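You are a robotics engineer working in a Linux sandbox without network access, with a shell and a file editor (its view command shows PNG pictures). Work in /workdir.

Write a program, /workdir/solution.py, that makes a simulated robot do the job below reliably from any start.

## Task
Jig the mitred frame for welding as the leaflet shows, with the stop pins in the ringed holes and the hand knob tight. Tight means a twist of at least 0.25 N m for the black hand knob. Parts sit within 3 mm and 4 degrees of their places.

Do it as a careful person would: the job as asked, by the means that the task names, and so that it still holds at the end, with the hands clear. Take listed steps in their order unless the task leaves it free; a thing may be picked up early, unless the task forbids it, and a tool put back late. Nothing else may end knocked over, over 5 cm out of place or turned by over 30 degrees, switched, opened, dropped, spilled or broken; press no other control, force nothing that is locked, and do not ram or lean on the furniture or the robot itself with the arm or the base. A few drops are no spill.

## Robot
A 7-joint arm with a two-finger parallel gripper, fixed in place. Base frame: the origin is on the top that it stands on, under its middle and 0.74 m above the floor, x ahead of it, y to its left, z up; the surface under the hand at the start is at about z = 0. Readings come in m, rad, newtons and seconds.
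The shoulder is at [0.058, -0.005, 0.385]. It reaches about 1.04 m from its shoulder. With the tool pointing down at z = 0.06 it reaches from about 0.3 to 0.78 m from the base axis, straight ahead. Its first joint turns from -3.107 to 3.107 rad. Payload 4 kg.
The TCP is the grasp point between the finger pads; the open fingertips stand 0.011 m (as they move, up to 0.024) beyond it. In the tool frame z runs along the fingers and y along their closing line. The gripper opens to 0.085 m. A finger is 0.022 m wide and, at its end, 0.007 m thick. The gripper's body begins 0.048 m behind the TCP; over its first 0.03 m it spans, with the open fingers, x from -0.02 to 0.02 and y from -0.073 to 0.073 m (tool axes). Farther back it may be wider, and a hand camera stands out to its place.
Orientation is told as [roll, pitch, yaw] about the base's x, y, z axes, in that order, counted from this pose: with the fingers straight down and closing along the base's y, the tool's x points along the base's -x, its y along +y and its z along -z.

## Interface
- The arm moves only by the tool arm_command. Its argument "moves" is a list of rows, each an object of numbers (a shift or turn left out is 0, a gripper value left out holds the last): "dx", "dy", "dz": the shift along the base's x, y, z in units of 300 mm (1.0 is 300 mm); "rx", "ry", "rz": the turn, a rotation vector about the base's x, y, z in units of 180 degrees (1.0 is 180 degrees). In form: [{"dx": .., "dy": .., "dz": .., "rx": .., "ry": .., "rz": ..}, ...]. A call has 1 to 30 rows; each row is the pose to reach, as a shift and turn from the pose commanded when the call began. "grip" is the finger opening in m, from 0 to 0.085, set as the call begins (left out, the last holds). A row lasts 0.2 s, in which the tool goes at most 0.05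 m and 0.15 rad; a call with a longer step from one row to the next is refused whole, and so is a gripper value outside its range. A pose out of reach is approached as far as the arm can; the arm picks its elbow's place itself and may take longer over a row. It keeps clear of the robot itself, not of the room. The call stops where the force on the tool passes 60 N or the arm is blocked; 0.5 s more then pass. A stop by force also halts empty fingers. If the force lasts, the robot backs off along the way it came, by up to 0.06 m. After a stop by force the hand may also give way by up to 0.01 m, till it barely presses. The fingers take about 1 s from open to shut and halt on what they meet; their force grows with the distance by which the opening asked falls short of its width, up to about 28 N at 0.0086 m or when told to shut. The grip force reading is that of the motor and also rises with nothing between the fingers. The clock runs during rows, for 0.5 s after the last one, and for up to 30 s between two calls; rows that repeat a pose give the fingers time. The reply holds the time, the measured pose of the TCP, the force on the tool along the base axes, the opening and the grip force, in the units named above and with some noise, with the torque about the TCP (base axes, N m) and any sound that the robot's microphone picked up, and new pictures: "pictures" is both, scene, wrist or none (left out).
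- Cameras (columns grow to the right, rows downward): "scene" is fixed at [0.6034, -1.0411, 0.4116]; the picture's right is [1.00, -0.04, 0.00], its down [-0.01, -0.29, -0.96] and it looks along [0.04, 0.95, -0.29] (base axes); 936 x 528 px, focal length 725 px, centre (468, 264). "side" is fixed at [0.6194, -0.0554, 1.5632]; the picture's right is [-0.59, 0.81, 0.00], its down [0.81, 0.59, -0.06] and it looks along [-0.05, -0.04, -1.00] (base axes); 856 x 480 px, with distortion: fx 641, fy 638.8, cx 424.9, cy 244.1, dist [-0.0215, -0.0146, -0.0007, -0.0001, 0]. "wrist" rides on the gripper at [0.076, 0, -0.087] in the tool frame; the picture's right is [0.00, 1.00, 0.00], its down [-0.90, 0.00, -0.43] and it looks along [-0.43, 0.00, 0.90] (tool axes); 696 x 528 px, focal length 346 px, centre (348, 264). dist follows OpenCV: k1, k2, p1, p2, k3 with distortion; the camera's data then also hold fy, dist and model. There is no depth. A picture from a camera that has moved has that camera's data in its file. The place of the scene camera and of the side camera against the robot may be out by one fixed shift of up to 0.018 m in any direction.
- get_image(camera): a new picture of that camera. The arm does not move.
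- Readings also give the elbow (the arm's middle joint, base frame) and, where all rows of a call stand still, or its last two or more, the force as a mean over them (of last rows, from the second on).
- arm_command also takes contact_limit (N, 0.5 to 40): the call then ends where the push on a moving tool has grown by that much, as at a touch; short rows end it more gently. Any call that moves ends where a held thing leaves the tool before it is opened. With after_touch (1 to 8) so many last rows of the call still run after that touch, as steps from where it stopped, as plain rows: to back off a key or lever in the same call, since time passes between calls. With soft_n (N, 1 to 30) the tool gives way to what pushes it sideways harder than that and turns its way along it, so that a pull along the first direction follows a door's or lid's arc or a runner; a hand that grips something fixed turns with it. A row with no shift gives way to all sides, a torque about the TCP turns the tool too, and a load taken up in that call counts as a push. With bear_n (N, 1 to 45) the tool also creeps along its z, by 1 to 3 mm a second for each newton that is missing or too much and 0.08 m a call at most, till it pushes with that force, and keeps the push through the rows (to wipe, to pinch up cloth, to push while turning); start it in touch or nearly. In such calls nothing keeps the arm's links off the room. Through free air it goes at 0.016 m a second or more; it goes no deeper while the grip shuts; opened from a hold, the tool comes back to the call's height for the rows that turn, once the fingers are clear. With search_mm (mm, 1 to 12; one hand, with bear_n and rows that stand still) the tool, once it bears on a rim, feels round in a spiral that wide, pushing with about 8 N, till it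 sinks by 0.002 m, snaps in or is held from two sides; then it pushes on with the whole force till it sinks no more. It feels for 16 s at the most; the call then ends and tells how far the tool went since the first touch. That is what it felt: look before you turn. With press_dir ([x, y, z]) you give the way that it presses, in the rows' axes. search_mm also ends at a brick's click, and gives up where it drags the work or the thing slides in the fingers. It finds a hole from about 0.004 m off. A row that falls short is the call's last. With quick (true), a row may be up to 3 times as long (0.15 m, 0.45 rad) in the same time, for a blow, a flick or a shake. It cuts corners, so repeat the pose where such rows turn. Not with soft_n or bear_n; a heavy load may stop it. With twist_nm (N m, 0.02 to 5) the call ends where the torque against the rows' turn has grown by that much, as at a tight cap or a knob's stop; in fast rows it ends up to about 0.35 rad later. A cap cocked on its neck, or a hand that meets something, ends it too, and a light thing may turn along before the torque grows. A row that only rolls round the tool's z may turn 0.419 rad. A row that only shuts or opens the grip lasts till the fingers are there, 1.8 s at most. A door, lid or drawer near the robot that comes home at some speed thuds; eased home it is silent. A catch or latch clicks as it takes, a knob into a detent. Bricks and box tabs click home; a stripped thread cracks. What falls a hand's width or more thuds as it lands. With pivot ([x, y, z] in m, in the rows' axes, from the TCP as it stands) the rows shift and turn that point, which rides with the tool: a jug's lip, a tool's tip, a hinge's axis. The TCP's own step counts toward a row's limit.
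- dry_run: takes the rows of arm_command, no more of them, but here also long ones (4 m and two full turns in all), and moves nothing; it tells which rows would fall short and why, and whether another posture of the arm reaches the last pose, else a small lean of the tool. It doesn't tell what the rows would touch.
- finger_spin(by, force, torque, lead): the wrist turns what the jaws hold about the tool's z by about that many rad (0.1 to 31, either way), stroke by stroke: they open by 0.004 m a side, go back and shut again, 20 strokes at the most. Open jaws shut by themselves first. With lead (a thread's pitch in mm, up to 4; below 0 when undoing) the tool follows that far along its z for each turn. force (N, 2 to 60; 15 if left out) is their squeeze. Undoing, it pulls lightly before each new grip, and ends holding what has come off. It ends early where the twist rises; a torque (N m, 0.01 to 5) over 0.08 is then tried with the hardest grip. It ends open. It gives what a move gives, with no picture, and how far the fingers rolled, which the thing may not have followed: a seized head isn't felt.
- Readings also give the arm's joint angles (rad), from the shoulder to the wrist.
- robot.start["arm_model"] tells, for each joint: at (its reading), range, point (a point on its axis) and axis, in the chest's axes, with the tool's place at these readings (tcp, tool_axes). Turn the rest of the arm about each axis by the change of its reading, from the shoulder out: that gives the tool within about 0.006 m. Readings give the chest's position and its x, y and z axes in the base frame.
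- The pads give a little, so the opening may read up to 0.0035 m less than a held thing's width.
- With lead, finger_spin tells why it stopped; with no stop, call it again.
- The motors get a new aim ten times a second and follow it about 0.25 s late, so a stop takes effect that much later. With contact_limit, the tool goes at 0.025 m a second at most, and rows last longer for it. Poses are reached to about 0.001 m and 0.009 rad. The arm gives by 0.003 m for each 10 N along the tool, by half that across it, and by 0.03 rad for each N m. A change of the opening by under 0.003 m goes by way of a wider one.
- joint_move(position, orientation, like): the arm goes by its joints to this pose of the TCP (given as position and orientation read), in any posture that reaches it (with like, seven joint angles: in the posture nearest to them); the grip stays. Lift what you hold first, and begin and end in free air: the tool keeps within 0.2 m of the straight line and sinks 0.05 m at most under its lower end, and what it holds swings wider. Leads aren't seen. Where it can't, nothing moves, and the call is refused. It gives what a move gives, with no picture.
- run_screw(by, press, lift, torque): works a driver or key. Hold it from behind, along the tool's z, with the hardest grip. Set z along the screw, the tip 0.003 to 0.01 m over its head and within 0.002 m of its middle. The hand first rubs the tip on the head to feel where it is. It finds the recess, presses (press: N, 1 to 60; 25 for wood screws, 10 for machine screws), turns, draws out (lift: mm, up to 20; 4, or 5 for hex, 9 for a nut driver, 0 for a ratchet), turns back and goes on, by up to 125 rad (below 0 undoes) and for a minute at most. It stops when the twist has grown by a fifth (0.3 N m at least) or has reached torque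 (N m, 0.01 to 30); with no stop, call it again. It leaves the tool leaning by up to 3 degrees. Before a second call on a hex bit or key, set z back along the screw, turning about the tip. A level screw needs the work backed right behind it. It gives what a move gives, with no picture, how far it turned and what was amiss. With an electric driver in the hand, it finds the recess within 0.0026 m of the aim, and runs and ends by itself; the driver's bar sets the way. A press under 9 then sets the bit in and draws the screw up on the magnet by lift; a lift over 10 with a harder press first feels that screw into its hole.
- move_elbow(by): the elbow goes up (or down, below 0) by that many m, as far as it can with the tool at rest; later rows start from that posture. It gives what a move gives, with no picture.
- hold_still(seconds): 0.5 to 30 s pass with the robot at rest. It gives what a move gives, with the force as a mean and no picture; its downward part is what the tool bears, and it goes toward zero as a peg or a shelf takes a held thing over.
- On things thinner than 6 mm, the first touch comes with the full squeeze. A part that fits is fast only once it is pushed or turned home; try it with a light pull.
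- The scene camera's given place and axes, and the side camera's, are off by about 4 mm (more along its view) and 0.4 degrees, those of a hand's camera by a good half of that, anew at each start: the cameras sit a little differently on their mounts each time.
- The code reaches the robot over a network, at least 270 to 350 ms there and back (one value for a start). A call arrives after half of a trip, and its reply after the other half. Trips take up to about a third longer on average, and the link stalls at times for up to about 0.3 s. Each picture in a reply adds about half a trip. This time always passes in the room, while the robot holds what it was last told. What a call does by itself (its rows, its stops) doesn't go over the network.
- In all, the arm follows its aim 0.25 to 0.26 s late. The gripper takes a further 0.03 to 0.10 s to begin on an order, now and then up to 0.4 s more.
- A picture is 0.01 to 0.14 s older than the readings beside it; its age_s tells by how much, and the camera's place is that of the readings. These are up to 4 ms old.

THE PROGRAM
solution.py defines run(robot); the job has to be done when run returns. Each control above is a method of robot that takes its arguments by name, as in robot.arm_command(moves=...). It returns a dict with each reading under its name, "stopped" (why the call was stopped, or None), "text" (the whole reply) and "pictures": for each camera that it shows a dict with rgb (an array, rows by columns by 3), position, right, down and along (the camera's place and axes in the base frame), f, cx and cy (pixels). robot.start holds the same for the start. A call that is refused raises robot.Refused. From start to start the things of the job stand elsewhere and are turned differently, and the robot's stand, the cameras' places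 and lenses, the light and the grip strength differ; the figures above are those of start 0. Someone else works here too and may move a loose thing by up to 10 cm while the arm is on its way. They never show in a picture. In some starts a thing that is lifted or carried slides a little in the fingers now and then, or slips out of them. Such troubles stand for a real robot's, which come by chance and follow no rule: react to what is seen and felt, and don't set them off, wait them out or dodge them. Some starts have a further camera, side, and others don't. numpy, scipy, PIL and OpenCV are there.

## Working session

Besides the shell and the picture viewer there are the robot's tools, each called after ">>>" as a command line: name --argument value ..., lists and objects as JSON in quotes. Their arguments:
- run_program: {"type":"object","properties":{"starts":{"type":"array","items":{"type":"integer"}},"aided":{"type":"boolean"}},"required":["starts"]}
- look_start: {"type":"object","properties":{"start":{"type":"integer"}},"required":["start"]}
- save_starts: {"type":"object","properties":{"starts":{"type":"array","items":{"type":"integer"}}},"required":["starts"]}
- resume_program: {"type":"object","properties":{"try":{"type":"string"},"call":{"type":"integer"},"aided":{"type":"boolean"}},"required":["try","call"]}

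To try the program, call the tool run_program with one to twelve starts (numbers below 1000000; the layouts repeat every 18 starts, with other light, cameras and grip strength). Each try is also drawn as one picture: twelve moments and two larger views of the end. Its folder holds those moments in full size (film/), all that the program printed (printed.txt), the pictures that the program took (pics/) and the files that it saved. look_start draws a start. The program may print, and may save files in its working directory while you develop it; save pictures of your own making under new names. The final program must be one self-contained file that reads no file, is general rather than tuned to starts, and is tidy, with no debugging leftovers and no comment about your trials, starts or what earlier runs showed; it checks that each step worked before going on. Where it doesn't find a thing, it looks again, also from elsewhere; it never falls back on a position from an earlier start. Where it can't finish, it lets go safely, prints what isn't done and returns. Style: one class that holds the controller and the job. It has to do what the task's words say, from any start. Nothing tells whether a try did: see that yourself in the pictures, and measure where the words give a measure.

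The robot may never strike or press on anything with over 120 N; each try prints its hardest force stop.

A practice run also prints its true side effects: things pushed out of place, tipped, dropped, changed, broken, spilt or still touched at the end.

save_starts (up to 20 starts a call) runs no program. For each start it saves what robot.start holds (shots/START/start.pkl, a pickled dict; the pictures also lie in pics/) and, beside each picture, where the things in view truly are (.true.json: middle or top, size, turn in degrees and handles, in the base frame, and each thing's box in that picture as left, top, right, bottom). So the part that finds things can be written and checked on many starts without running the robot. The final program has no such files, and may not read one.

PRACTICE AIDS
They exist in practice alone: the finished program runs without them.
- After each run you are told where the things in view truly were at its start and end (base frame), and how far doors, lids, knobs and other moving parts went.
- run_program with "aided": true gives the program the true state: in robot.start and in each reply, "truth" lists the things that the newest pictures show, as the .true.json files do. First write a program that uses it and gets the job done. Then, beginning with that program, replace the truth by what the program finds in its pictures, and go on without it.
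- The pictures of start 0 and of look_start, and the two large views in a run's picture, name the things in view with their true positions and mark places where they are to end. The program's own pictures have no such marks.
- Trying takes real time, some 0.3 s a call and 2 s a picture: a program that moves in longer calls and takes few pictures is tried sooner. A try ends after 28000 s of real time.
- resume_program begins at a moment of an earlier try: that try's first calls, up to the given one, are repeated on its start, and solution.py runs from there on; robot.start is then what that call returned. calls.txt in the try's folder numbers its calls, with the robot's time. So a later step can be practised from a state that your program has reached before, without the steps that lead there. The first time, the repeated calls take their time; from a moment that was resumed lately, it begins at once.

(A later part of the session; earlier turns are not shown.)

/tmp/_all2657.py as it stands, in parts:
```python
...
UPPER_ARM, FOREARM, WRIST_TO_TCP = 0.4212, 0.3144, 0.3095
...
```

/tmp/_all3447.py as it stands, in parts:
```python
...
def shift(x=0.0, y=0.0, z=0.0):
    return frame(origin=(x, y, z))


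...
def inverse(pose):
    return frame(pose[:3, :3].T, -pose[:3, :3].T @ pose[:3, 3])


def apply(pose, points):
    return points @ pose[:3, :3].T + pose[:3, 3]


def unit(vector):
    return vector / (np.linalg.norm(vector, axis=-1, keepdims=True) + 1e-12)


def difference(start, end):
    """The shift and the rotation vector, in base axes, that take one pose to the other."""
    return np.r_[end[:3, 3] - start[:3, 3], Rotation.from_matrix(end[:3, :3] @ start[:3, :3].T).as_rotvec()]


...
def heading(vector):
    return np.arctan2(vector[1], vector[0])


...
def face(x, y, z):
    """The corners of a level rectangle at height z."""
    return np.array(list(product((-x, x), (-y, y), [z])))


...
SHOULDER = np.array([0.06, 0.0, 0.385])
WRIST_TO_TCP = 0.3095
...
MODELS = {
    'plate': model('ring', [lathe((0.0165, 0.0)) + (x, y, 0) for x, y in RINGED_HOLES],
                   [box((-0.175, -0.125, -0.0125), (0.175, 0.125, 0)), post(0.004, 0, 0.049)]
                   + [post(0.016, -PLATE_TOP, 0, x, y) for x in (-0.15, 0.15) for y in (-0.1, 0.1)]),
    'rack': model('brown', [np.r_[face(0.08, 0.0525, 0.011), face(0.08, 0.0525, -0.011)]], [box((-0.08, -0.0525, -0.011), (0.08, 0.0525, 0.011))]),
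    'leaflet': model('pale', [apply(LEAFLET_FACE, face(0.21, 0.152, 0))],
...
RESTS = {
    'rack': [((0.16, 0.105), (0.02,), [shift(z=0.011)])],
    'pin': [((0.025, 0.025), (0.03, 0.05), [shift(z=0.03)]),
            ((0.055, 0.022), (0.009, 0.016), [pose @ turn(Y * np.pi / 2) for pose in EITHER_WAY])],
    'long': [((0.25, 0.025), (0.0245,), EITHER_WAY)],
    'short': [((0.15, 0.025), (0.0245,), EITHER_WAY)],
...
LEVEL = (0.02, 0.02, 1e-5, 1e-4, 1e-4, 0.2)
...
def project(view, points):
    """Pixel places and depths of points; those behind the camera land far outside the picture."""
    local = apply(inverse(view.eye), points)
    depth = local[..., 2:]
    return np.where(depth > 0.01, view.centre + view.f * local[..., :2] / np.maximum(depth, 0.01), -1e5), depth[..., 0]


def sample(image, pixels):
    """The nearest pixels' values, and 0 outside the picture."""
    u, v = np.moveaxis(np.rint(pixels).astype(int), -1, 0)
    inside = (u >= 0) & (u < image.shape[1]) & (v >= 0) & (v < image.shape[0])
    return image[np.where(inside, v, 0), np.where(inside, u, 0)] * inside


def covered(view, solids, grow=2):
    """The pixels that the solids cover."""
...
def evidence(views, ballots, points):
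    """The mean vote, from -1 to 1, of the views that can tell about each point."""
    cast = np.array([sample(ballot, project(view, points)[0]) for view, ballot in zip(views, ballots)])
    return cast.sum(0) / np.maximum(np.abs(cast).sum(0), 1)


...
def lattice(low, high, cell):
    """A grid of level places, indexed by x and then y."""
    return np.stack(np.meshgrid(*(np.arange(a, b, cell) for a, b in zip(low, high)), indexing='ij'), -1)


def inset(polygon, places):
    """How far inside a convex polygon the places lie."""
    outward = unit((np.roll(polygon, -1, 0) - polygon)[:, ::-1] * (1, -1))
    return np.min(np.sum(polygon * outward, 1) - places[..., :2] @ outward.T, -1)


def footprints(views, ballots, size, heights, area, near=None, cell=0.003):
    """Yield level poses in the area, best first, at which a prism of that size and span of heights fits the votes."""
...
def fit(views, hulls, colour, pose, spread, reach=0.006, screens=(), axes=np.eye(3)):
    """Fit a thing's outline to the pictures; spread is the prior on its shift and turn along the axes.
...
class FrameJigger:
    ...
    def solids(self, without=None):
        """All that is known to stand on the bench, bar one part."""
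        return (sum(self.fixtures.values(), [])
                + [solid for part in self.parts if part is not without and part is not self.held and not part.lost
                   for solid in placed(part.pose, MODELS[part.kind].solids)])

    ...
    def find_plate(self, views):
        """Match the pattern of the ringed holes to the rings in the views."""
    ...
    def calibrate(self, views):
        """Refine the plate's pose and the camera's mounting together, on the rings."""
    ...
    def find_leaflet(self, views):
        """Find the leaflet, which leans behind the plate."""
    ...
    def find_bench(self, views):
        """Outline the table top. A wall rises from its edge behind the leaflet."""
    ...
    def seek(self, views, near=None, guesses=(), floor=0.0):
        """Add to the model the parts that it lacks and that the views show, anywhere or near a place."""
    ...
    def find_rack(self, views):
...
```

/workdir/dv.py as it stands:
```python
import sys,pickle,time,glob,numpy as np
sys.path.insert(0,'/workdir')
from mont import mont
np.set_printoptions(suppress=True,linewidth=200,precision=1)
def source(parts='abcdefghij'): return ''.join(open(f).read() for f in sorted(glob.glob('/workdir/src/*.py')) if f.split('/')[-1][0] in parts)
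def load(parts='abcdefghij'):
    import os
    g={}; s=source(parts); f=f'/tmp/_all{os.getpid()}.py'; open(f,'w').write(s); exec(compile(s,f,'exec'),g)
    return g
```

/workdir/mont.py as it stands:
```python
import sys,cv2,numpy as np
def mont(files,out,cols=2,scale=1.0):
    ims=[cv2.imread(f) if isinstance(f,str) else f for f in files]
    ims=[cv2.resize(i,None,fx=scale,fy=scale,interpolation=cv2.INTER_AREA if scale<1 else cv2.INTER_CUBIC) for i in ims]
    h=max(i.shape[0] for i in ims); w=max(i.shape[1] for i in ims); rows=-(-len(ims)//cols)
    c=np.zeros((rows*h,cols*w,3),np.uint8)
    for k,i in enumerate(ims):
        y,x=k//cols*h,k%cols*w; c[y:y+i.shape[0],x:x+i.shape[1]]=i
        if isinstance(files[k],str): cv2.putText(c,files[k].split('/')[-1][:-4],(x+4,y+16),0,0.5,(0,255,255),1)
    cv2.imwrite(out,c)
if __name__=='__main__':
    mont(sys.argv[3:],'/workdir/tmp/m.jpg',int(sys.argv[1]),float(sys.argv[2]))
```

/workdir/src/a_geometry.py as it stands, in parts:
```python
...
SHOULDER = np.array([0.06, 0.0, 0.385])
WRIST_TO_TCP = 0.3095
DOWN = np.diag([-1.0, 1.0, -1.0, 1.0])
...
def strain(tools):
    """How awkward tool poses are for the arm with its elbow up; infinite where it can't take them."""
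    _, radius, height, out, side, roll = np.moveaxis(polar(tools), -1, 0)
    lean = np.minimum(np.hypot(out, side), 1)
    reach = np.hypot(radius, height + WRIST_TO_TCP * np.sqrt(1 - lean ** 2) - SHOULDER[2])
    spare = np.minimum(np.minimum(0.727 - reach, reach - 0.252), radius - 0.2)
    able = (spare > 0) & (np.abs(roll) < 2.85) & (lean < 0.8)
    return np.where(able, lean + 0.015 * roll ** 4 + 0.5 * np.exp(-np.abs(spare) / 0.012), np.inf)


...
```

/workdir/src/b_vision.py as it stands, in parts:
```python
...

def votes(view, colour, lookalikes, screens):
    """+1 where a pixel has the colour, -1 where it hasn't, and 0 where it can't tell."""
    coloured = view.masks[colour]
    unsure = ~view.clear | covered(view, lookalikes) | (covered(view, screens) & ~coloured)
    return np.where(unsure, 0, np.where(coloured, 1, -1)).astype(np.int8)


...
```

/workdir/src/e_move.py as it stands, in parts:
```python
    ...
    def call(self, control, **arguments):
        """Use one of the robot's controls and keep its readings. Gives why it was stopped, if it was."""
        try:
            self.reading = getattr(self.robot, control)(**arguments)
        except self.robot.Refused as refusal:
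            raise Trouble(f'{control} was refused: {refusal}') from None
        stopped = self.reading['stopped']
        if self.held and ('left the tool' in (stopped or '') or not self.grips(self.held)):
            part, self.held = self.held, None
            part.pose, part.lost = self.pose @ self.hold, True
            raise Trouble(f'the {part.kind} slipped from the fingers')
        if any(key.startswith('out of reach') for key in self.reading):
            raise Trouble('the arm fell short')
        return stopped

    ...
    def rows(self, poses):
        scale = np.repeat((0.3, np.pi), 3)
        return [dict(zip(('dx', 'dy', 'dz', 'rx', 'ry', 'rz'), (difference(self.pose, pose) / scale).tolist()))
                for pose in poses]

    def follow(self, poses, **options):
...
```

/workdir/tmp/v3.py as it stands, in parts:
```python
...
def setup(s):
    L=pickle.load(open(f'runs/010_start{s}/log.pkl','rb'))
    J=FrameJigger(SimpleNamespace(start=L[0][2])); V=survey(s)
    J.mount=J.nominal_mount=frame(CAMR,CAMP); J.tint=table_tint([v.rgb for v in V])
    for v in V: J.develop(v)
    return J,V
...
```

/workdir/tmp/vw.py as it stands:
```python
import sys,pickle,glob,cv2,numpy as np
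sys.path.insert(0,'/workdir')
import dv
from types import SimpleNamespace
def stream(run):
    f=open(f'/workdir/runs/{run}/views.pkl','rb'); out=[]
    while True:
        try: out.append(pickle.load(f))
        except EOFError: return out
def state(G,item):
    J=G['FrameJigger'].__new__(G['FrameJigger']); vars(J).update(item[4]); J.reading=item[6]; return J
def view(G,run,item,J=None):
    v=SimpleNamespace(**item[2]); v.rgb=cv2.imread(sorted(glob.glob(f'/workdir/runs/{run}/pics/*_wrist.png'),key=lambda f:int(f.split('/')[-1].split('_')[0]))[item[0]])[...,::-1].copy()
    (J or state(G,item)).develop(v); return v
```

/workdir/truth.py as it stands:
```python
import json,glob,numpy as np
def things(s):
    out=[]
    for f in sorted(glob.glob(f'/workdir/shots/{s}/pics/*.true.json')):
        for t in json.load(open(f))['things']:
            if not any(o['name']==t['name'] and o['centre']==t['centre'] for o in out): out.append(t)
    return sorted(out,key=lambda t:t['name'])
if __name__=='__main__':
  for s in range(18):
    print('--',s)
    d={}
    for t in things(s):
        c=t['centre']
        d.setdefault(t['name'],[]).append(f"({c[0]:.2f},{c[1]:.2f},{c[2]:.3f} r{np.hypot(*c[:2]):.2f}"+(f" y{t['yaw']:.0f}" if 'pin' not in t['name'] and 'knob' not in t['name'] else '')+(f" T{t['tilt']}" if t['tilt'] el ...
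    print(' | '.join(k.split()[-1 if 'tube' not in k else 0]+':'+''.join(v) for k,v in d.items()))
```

View /workdir/tmp/m.jpg

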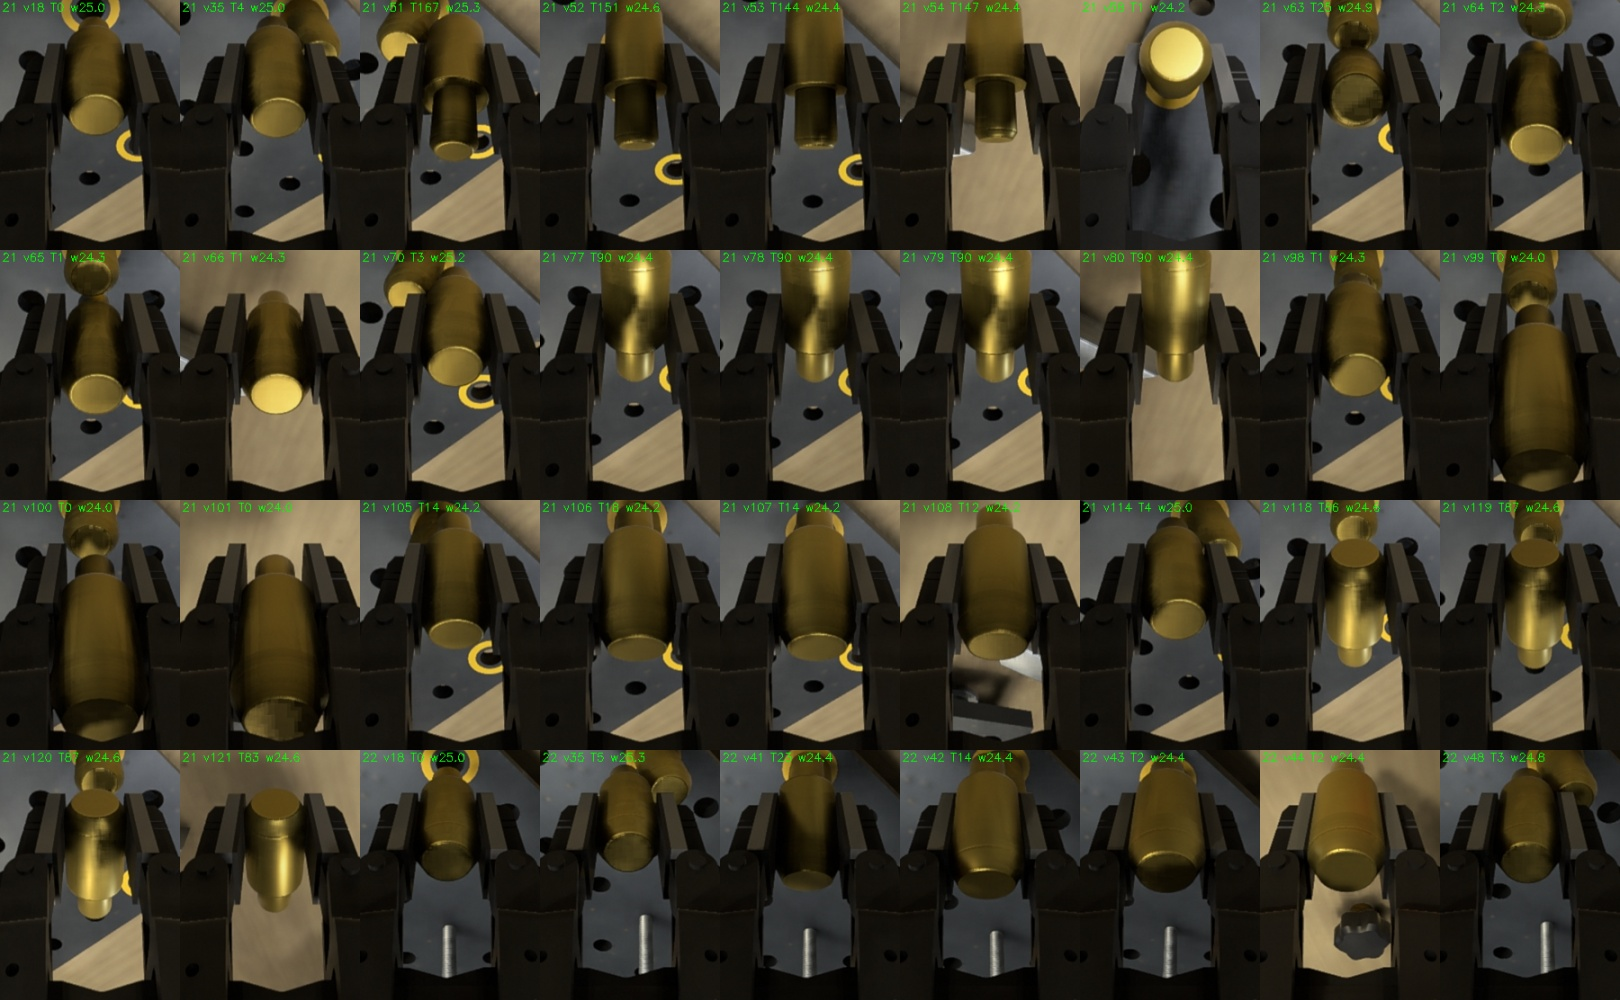

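```bash
cd /workdir; cp -r src tmp/src_v1; python3 - <<'E'
import re
def sub(f,a,b,n=1):
    s=open(f).read(); assert s.count(a)>=1,(f,a); open(f,'w').write(s.replace(a,b) if n==0 else s.replace(a,b,n))
A,B,C,D,E_,F,G=[f'src/{x}.py' for x in 'a_geometry b_vision c_class d_see e_move f_look g_job'.split()]
sub(A,"WRIST_TO_TCP = 0.3095","UPPER_ARM, FOREARM, WRIST_TO_TCP = 0.4212, 0.3144, 0.3095")
sub(A,"""    reach = np.hypot(radius, height + WRIST_TO_TCP * np.sqrt(1 - lean ** 2) - SHOULDER[2])
    spare = np.minimum(np.minimum(0.727 - reach, reach - 0.252), radius - 0.2)
    able = (spare > 0) & (np.abs(roll) < 2.85) & (lean < 0.8)
""","""    down = np.sqrt(1 - lean ** 2)
    rise = height + WRIST_TO_TCP * down - SHOULDER[2]
    reach = np.hypot(radius, rise)
    slope = np.arctan2(rise, radius) - np.arccos(
        np.clip((FOREARM ** 2 + reach ** 2 - UPPER_ARM ** 2) / (2 * FOREARM * reach), -1, 1))
    straight = out * np.cos(slope) - down * np.sin(slope)
    spare = np.minimum(np.minimum(0.727 - reach, reach - 0.252), radius - 0.2)
    able = (spare > 0) & (np.abs(roll) < 2.85) & (lean < 0.8) & (straight > -0.3)
""")
sub(E_,"""        scale = np.repeat((0.3, np.pi), 3)
        return [dict(zip(('dx', 'dy', 'dz', 'rx', 'ry', 'rz'), (difference(self.pose, pose) / scale).tolist()))
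                for pose in poses]
""","""        \"\"\"The rows that lead through these poses; turns go on past half a circle without a jump.\"\"\"
        steps = np.array([difference(self.pose, pose) for pose in poses])
        for last, step in zip(steps[:, 3:], steps[1:, 3:]):
            if np.linalg.norm(step - last) > np.pi:
                step -= 2 * np.pi * unit(step)
        return [dict(zip(('dx', 'dy', 'dz', 'rx', 'ry', 'rz'), row)) for row in (steps / np.repeat((0.3, np.pi), 3)).tolist()]
""")
sub(E_,"""        if any(key.startswith('out of reach') for key in self.reading):""","""        if control != 'move_elbow' and any(key.startswith('out of reach') for key in self.reading):""")
sub(B,'''def votes(''','''def apart(view, solids):
    """The view with the pixels that show the solids left out."""
    return SimpleNamespace(**{**vars(view), 'clear': view.clear & ~covered(view, solids, 1)})


def votes(''')
E
python3 - <<'E'
import sys; sys.path.insert(0,'/workdir')
from truth import things
import collections
print(collections.Counter(t['name'] for s in range(18) for t in things(s)))
for s in range(18):
    print(s,[(t['name'],t['centre'],t['size'],t['yaw']) for t in things(s) if not any(k in t['name'] for k in ('stop pin','tube','knob','clamp bridge','leaflet','plate'))])
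E
```

```text
Counter({'stop pin': 108, 'long mitred tube': 36, 'short mitred tube': 36, 'black hand knob': 18, 'red clamp bridge': 18, 'fixture leaflet': 15, 'marker pen': 1})
0 []
1 []
2 [('marker pen', [0.375, 0.573, 0.009], [0.135, 0.02, 0.018], -60.0)]
3 []
4 []
5 []
6 []
7 []
8 []
9 []
10 []
11 []
12 []
13 []
14 []
15 []
16 []
17 []
```

```bash
cd /workdir; cat tmp/v3.py | head -40; ls runs/010_start18 runs/010_start18/pics | head -50
```

```text
from v1 import *
g=load('abcd'); globals().update(g)
def setup(s):
    L=pickle.load(open(f'runs/010_start{s}/log.pkl','rb'))
    J=FrameJigger(SimpleNamespace(start=L[0][2])); V=survey(s)
    J.mount=J.nominal_mount=frame(CAMR,CAMP); J.tint=table_tint([v.rgb for v in V])
    for v in V: J.develop(v)
    return J,V
if __name__=='__main__':
  for s in map(int,sys.argv[1:]):
    J,V=setup(s); t=time.time(); ts=[]
    J.find_plate(V); ts.append(time.time()-t); J.calibrate(V); ts.append(time.time()-t); J.find_leaflet(V); J.find_bench(V); ts.append(time.time()-t); J.find_rack(V); ts.append(time.time()-t)
    J.seek(V); ts.append(time.time()-t)
    P=inverse(J.plate); T=things(s-18)
    print(s,np.array(ts))
    lf=[t for t in T if 'leaf' in t['name']]

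    o=[]
    for p in J.parts:
        t=min([t for t in T if p.kind in t['name']],key=lambda t:np.linalg.norm(t['centre']-p.pose[:3,3]))
        e=(p.pose[:3,3]-t['centre'])*1000; tilt=np.degrees(np.arccos(min(1,p.pose[2,2])))
        dy=(np.degrees(heading(p.pose[:3,0]))-t['yaw']+180)%360-180
        o.append(f"{p.kind}({e[0]:.1f},{e[1]:.1f},{e[2]:.1f}"+(f" t{tilt:.0f}/{t['tilt']}" if tilt>.5 or t['tilt'] else '')+(f" y{dy:.1f}" if p.kind in('long','short','bridge') else '')+f" q{p.share:.2f})")
    print('  ',len(o),' '.join(o))
    pickle.dump((J.plate,J.mount,J.fixtures,J.parts,J.leaflet),open(f'tmp/world{s}.pkl','wb'))
runs/010_start18:
calls.txt
film
film.png
log.pkl
pics
printed.txt
solution.py

runs/010_start18/pics:
000_scene.json
000_scene.png
000_side.json
000_side.png
000_wrist.json
000_wrist.png
004_wrist.json
004_wrist.png
006_wrist.json
006_wrist.png
009_wrist.json
009_wrist.png
011_wrist.json
011_wrist.png
014_wrist.json
014_wrist.png
016_wrist.json
016_wrist.png
019_wrist.json
019_wrist.png
021_wrist.json
021_wrist.png
024_wrist.json
024_wrist.png
```

```bash
cd /workdir; cat tmp/v1.py; cat > tmp/v9.py <<'E'
from v3 import *
ims=[]
for s in map(int,sys.argv[1:]):
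    J,V=setup(s); J.find_plate(V); J.calibrate(V); J.find_leaflet(V); J.find_bench(V); J.find_rack(V); J.seek(V)
    grid=np.insert(lattice((-0.2,-0.8),(1.1,1.0),0.004),2,J.table+0.005,-1)
    sol=J.solids(); B=[np.where(covered(v,[x for x in sol if x is not J.fixtures['wall'][0]],3)|~v.clear,0,np.where(v.masks['table'],1,-1)).astype(np.int8) for v in V]
    ev=evidence(V,B,grid)
    acc=np.zeros(grid.shape); n=np.zeros(grid.shape[:2])+1e-3
    for v,b in zip(V,B):
        px=project(v,grid)[0]; ok=sample(b,px)!=0
        acc+=np.stack([sample(v.rgb[...,c],px) for c in (2,1,0)],-1)*ok[...,None]; n+=ok
    im=np.uint8(acc/n[...,None]); e=np.repeat(np.uint8(127+127*ev)[...,None],3,-1); e[inset(J.bench,grid)<0.02]=(80,0,0)
    ims.append(np.r_[im,e])
mont(ims,'tmp/m.jpg',5,0.85)
E
cd /workdir; PYTHONPATH=$PYTHONPATH:tmp python3 tmp/v9.py 18 19 20 21 22 23 24 25 26
```

```text
import sys; sys.path.insert(0,'/workdir')
from dv import *
globals().update(load())
from truth import things
from devlib import CAMR,CAMP
def survey(s):
    L=pickle.load(open(f'runs/010_start{s}/log.pkl','rb')); V=[]
    for n,k,r in L:
        if 'position' in r: prev=r
        if n=='get_image':
            p=r['pictures']['wrist']; eye=frame(np.c_[p['right'],p['down'],p['along']],p['position'])
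            V.append(SimpleNamespace(rgb=p['rgb'],eye=eye,hand=eye@inverse(frame(CAMR,CAMP)),f=p['f'],centre=np.array([p['cx'],p['cy']]),opening=0.0))
    tint=table_tint([v.rgb for v in V])
    
    return V
def draw(v,items,im=None,k=1):
    im=cv2.resize(v.rgb[...,::-1].copy(),None,fx=k,fy=k,interpolation=cv2.INTER_CUBIC) if im is None else im
    for hulls,pose,c in items:
        for u in project(v,outline(v,hulls,pose,2./k)[0])[0]:
            u=np.rint((u+0.5)*k-0.5).astype(int)
            if 0<=u[0]<im.shape[1] and 0<=u[1]<im.shape[0]: im[u[1],u[0]]=c
    return im
def classes(v):
    im=v.rgb[...,::-1]//3
    for k,c in (('brown',(40,80,140)),('grey',(160,90,90)),('pale',(255,255,255)),('brass',(0,255,255)),('red',(0,0,255))): im[v.maps[k]]=c
    im[~v.clear]=im[~v.clear]//2+(0,60,0); return im.astype(np.uint8)
if __name__=='__main__':
    V=survey(18); W=survey(25)
    mont([classes(v) for v in (V[1],V[3],V[5],V[6],W[1],W[2])],'tmp/m.jpg',3,0.9)
```

View /workdir/tmp/m.jpg

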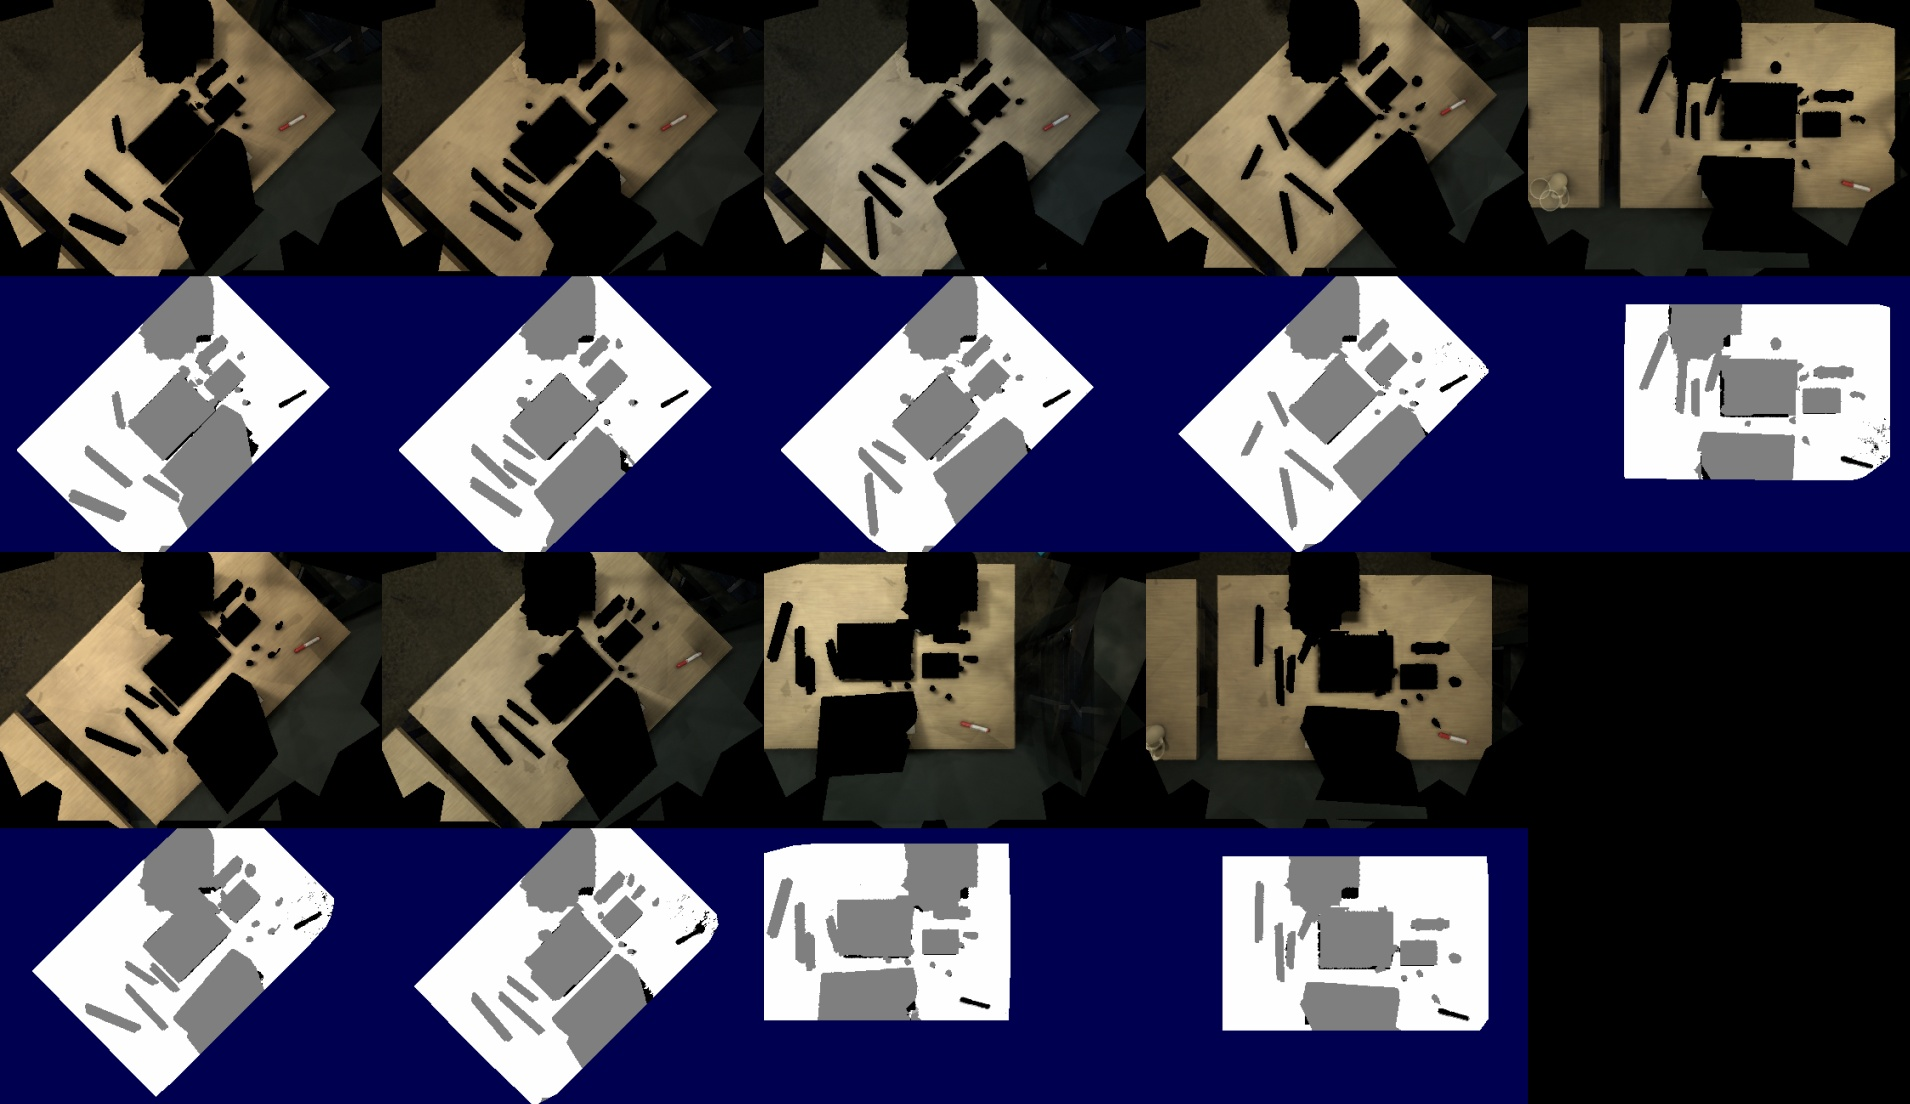

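```bash
cd /workdir; cat > tmp/r1.py <<'E'
from vw import *
from mont import mont
G=dv.load(); globals().update(G)
r='011_start21'; S=stream(r); J=state(G,S[14]); parts=J.parts; J.parts=[]; J.fixtures.pop('cradle')
V=[view(G,r,it,J) for it in S[:14]]
ballots=J.ballots(V,'brown'); size,heights,(rest,)=RESTS['rack'][0]
for place in islice(footprints(V,ballots,size,heights,J.bench,cell=0.005),3):
    print(place[:3,3]*1000,np.degrees(heading(place[:3,0])),fit(V,MODELS['rack'].hulls,'brown',shift(z=J.table)@place@rest,LEVEL,0.012,J.solids())[1:])
ims=[]
for v in (V[0],V[1],V[9]):
    im=v.rgb[...,::-1].copy(); ims.append(im.copy()); im[v.masks['brown']]=(255,0,255); ims.append(im)
mont(ims,'tmp/m.jpg',2,0.7)
E
python3 tmp/r1.py
```

```text
[220. 315.   0.] 135.0 (np.float64(0.2649784381907095), np.float64(4.434641720234341))
```

View /workdir/tmp/m.jpg

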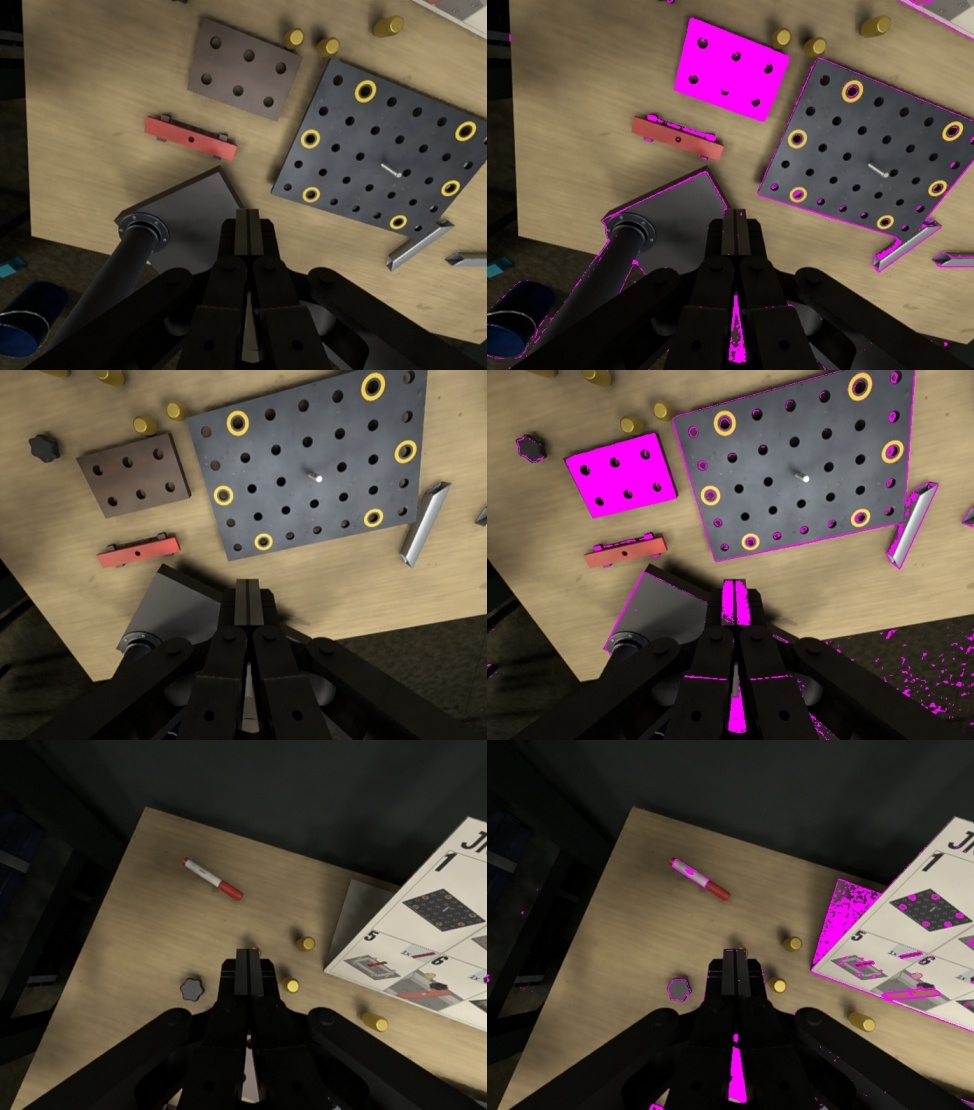

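```bash
cd /workdir; cat > tmp/r2.py <<'E'
from vw import *
G=dv.load(); globals().update(G)
for r in ('011_start21','011_start22','011_start28'):
    S=stream(r); J=state(G,S[14]); J.parts=[]; J.fixtures.pop('cradle'); J.fixtures.pop('rack',0)
    V=[view(G,r,it,J) for it in S[:14]]
    ballots=J.ballots(V,'brown'); size,heights,(rest,)=RESTS['rack'][0]
    place=next(footprints(V,ballots,size,heights,J.bench,cell=0.005)); out=[]
    for a,b,h in product((0.074,0.076,0.078,0.08),(0.05,0.0525,0.055),(0.018,0.02,0.022,0.024)):
        p,q,_=fit(V,[face(a,b,h-0.011)],'brown',shift(z=J.table)@place@rest,LEVEL,0.012,J.solids()); out.append((round(float(q),2),a,b,h,apply(inverse(J.plate),p[:3,3])*1000))
    print(sorted(out,key=lambda o:-o[0])[:4])
E
python3 tmp/r2.py
```

```text
[(0.66, 0.08, 0.055, 0.022, array([-294. ,   60.5,  -31. ])), (0.65, 0.074, 0.055, 0.022, array([-288. ,   60.5,  -31. ])), (0.64, 0.076, 0.055, 0.022, array([-290. ,   60.5,  -31. ])), (0.64, 0.078, 0.055, 0.022, array([-292. ,   60.5,  -31. ]))]
[(0.78, 0.078, 0.055, 0.02, array([-293.5,   59.7,  -31. ])), (0.78, 0.08, 0.055, 0.02, array([-295.5,   59.7,  -31. ])), (0.77, 0.076, 0.055, 0.02, array([-291.5,   59.7,  -31. ])), (0.77, 0.078, 0.055, 0.022, array([-292. ,   59.4,  -31. ]))]
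[(0.66, 0.08, 0.055, 0.02, array([-295.4,   59.9,  -31. ])), (0.65, 0.074, 0.055, 0.02, array([-289.4,   59.9,  -31. ])), (0.65, 0.076, 0.055, 0.02, array([-291.4,   59.9,  -31. ])), (0.65, 0.078, 0.055, 0.02, array([-293.4,   59.9,  -31. ]))]
```

```bash
cd /workdir; sed -i 's/(0.074,0.076,0.078,0.08),(0.05,0.0525,0.055),(0.018,0.02,0.022,0.024)/(0.06,0.065,0.07,0.0725,0.085,0.09),(0.055,),(0.02,0.022)/' tmp/r2.py; python3 tmp/r2.py
```

```text
[(0.67, 0.065, 0.055, 0.022, array([-279. ,   60.5,  -31. ])), (0.65, 0.0725, 0.055, 0.022, array([-286.5,   60.5,  -31. ])), (0.64, 0.07, 0.055, 0.022, array([-284. ,   60.5,  -31. ])), (0.62, 0.085, 0.055, 0.022, array([-299. ,   60.5,  -31. ]))]
[(0.78, 0.065, 0.055, 0.02, array([-280.5,   59.7,  -31. ])), (0.78, 0.065, 0.055, 0.022, array([-279. ,   59.3,  -31. ])), (0.77, 0.085, 0.055, 0.02, array([-300.5,   59.7,  -31. ])), (0.77, 0.085, 0.055, 0.022, array([-299. ,   59.4,  -31. ]))]
[(0.66, 0.065, 0.055, 0.02, array([-280.4,   59.9,  -31. ])), (0.66, 0.065, 0.055, 0.022, array([-279.,   59.,  -31.])), (0.65, 0.07, 0.055, 0.02, array([-285.4,   59.9,  -31. ])), (0.65, 0.0725, 0.055, 0.02, array([-287.9,   59.9,  -31. ]))]
```

```bash
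cd /workdir; cat > tmp/r3.py <<'E'
from vw import *
from mont import mont
G=dv.load(); globals().update(G)
ims=[]
for r,ks in (('011_start21',(0,1)),('011_start22',(0,1,2))):
    S=stream(r); J=state(G,S[14])
    for k in ks:
        v=view(G,r,S[k],J)
        g=np.insert(lattice((-0.42,-0.03),(-0.18,0.15),0.0005),2,-0.02,-1); px=project(v,apply(J.plate,g))[0].astype(np.float32)
        im=cv2.remap(v.rgb[...,::-1].copy(),px[...,0],px[...,1],cv2.INTER_CUBIC)
        for x in range(-420,-180,20): im[(x+420)*2,::4]=(0,255,0); cv2.putText(im,str(x),(0,(x+420)*2),0,0.4,(255,0,255),1)
        for y in range(-20,150,20): im[::4,(y+30)*2]=(0,255,0); cv2.putText(im,str(y),((y+30)*2,12),0,0.4,(255,0,255),1)
        ims.append(im)
mont(ims,'tmp/m.jpg',5,0.9)
E
python3 tmp/r3.py
```

```text
(no output)
```

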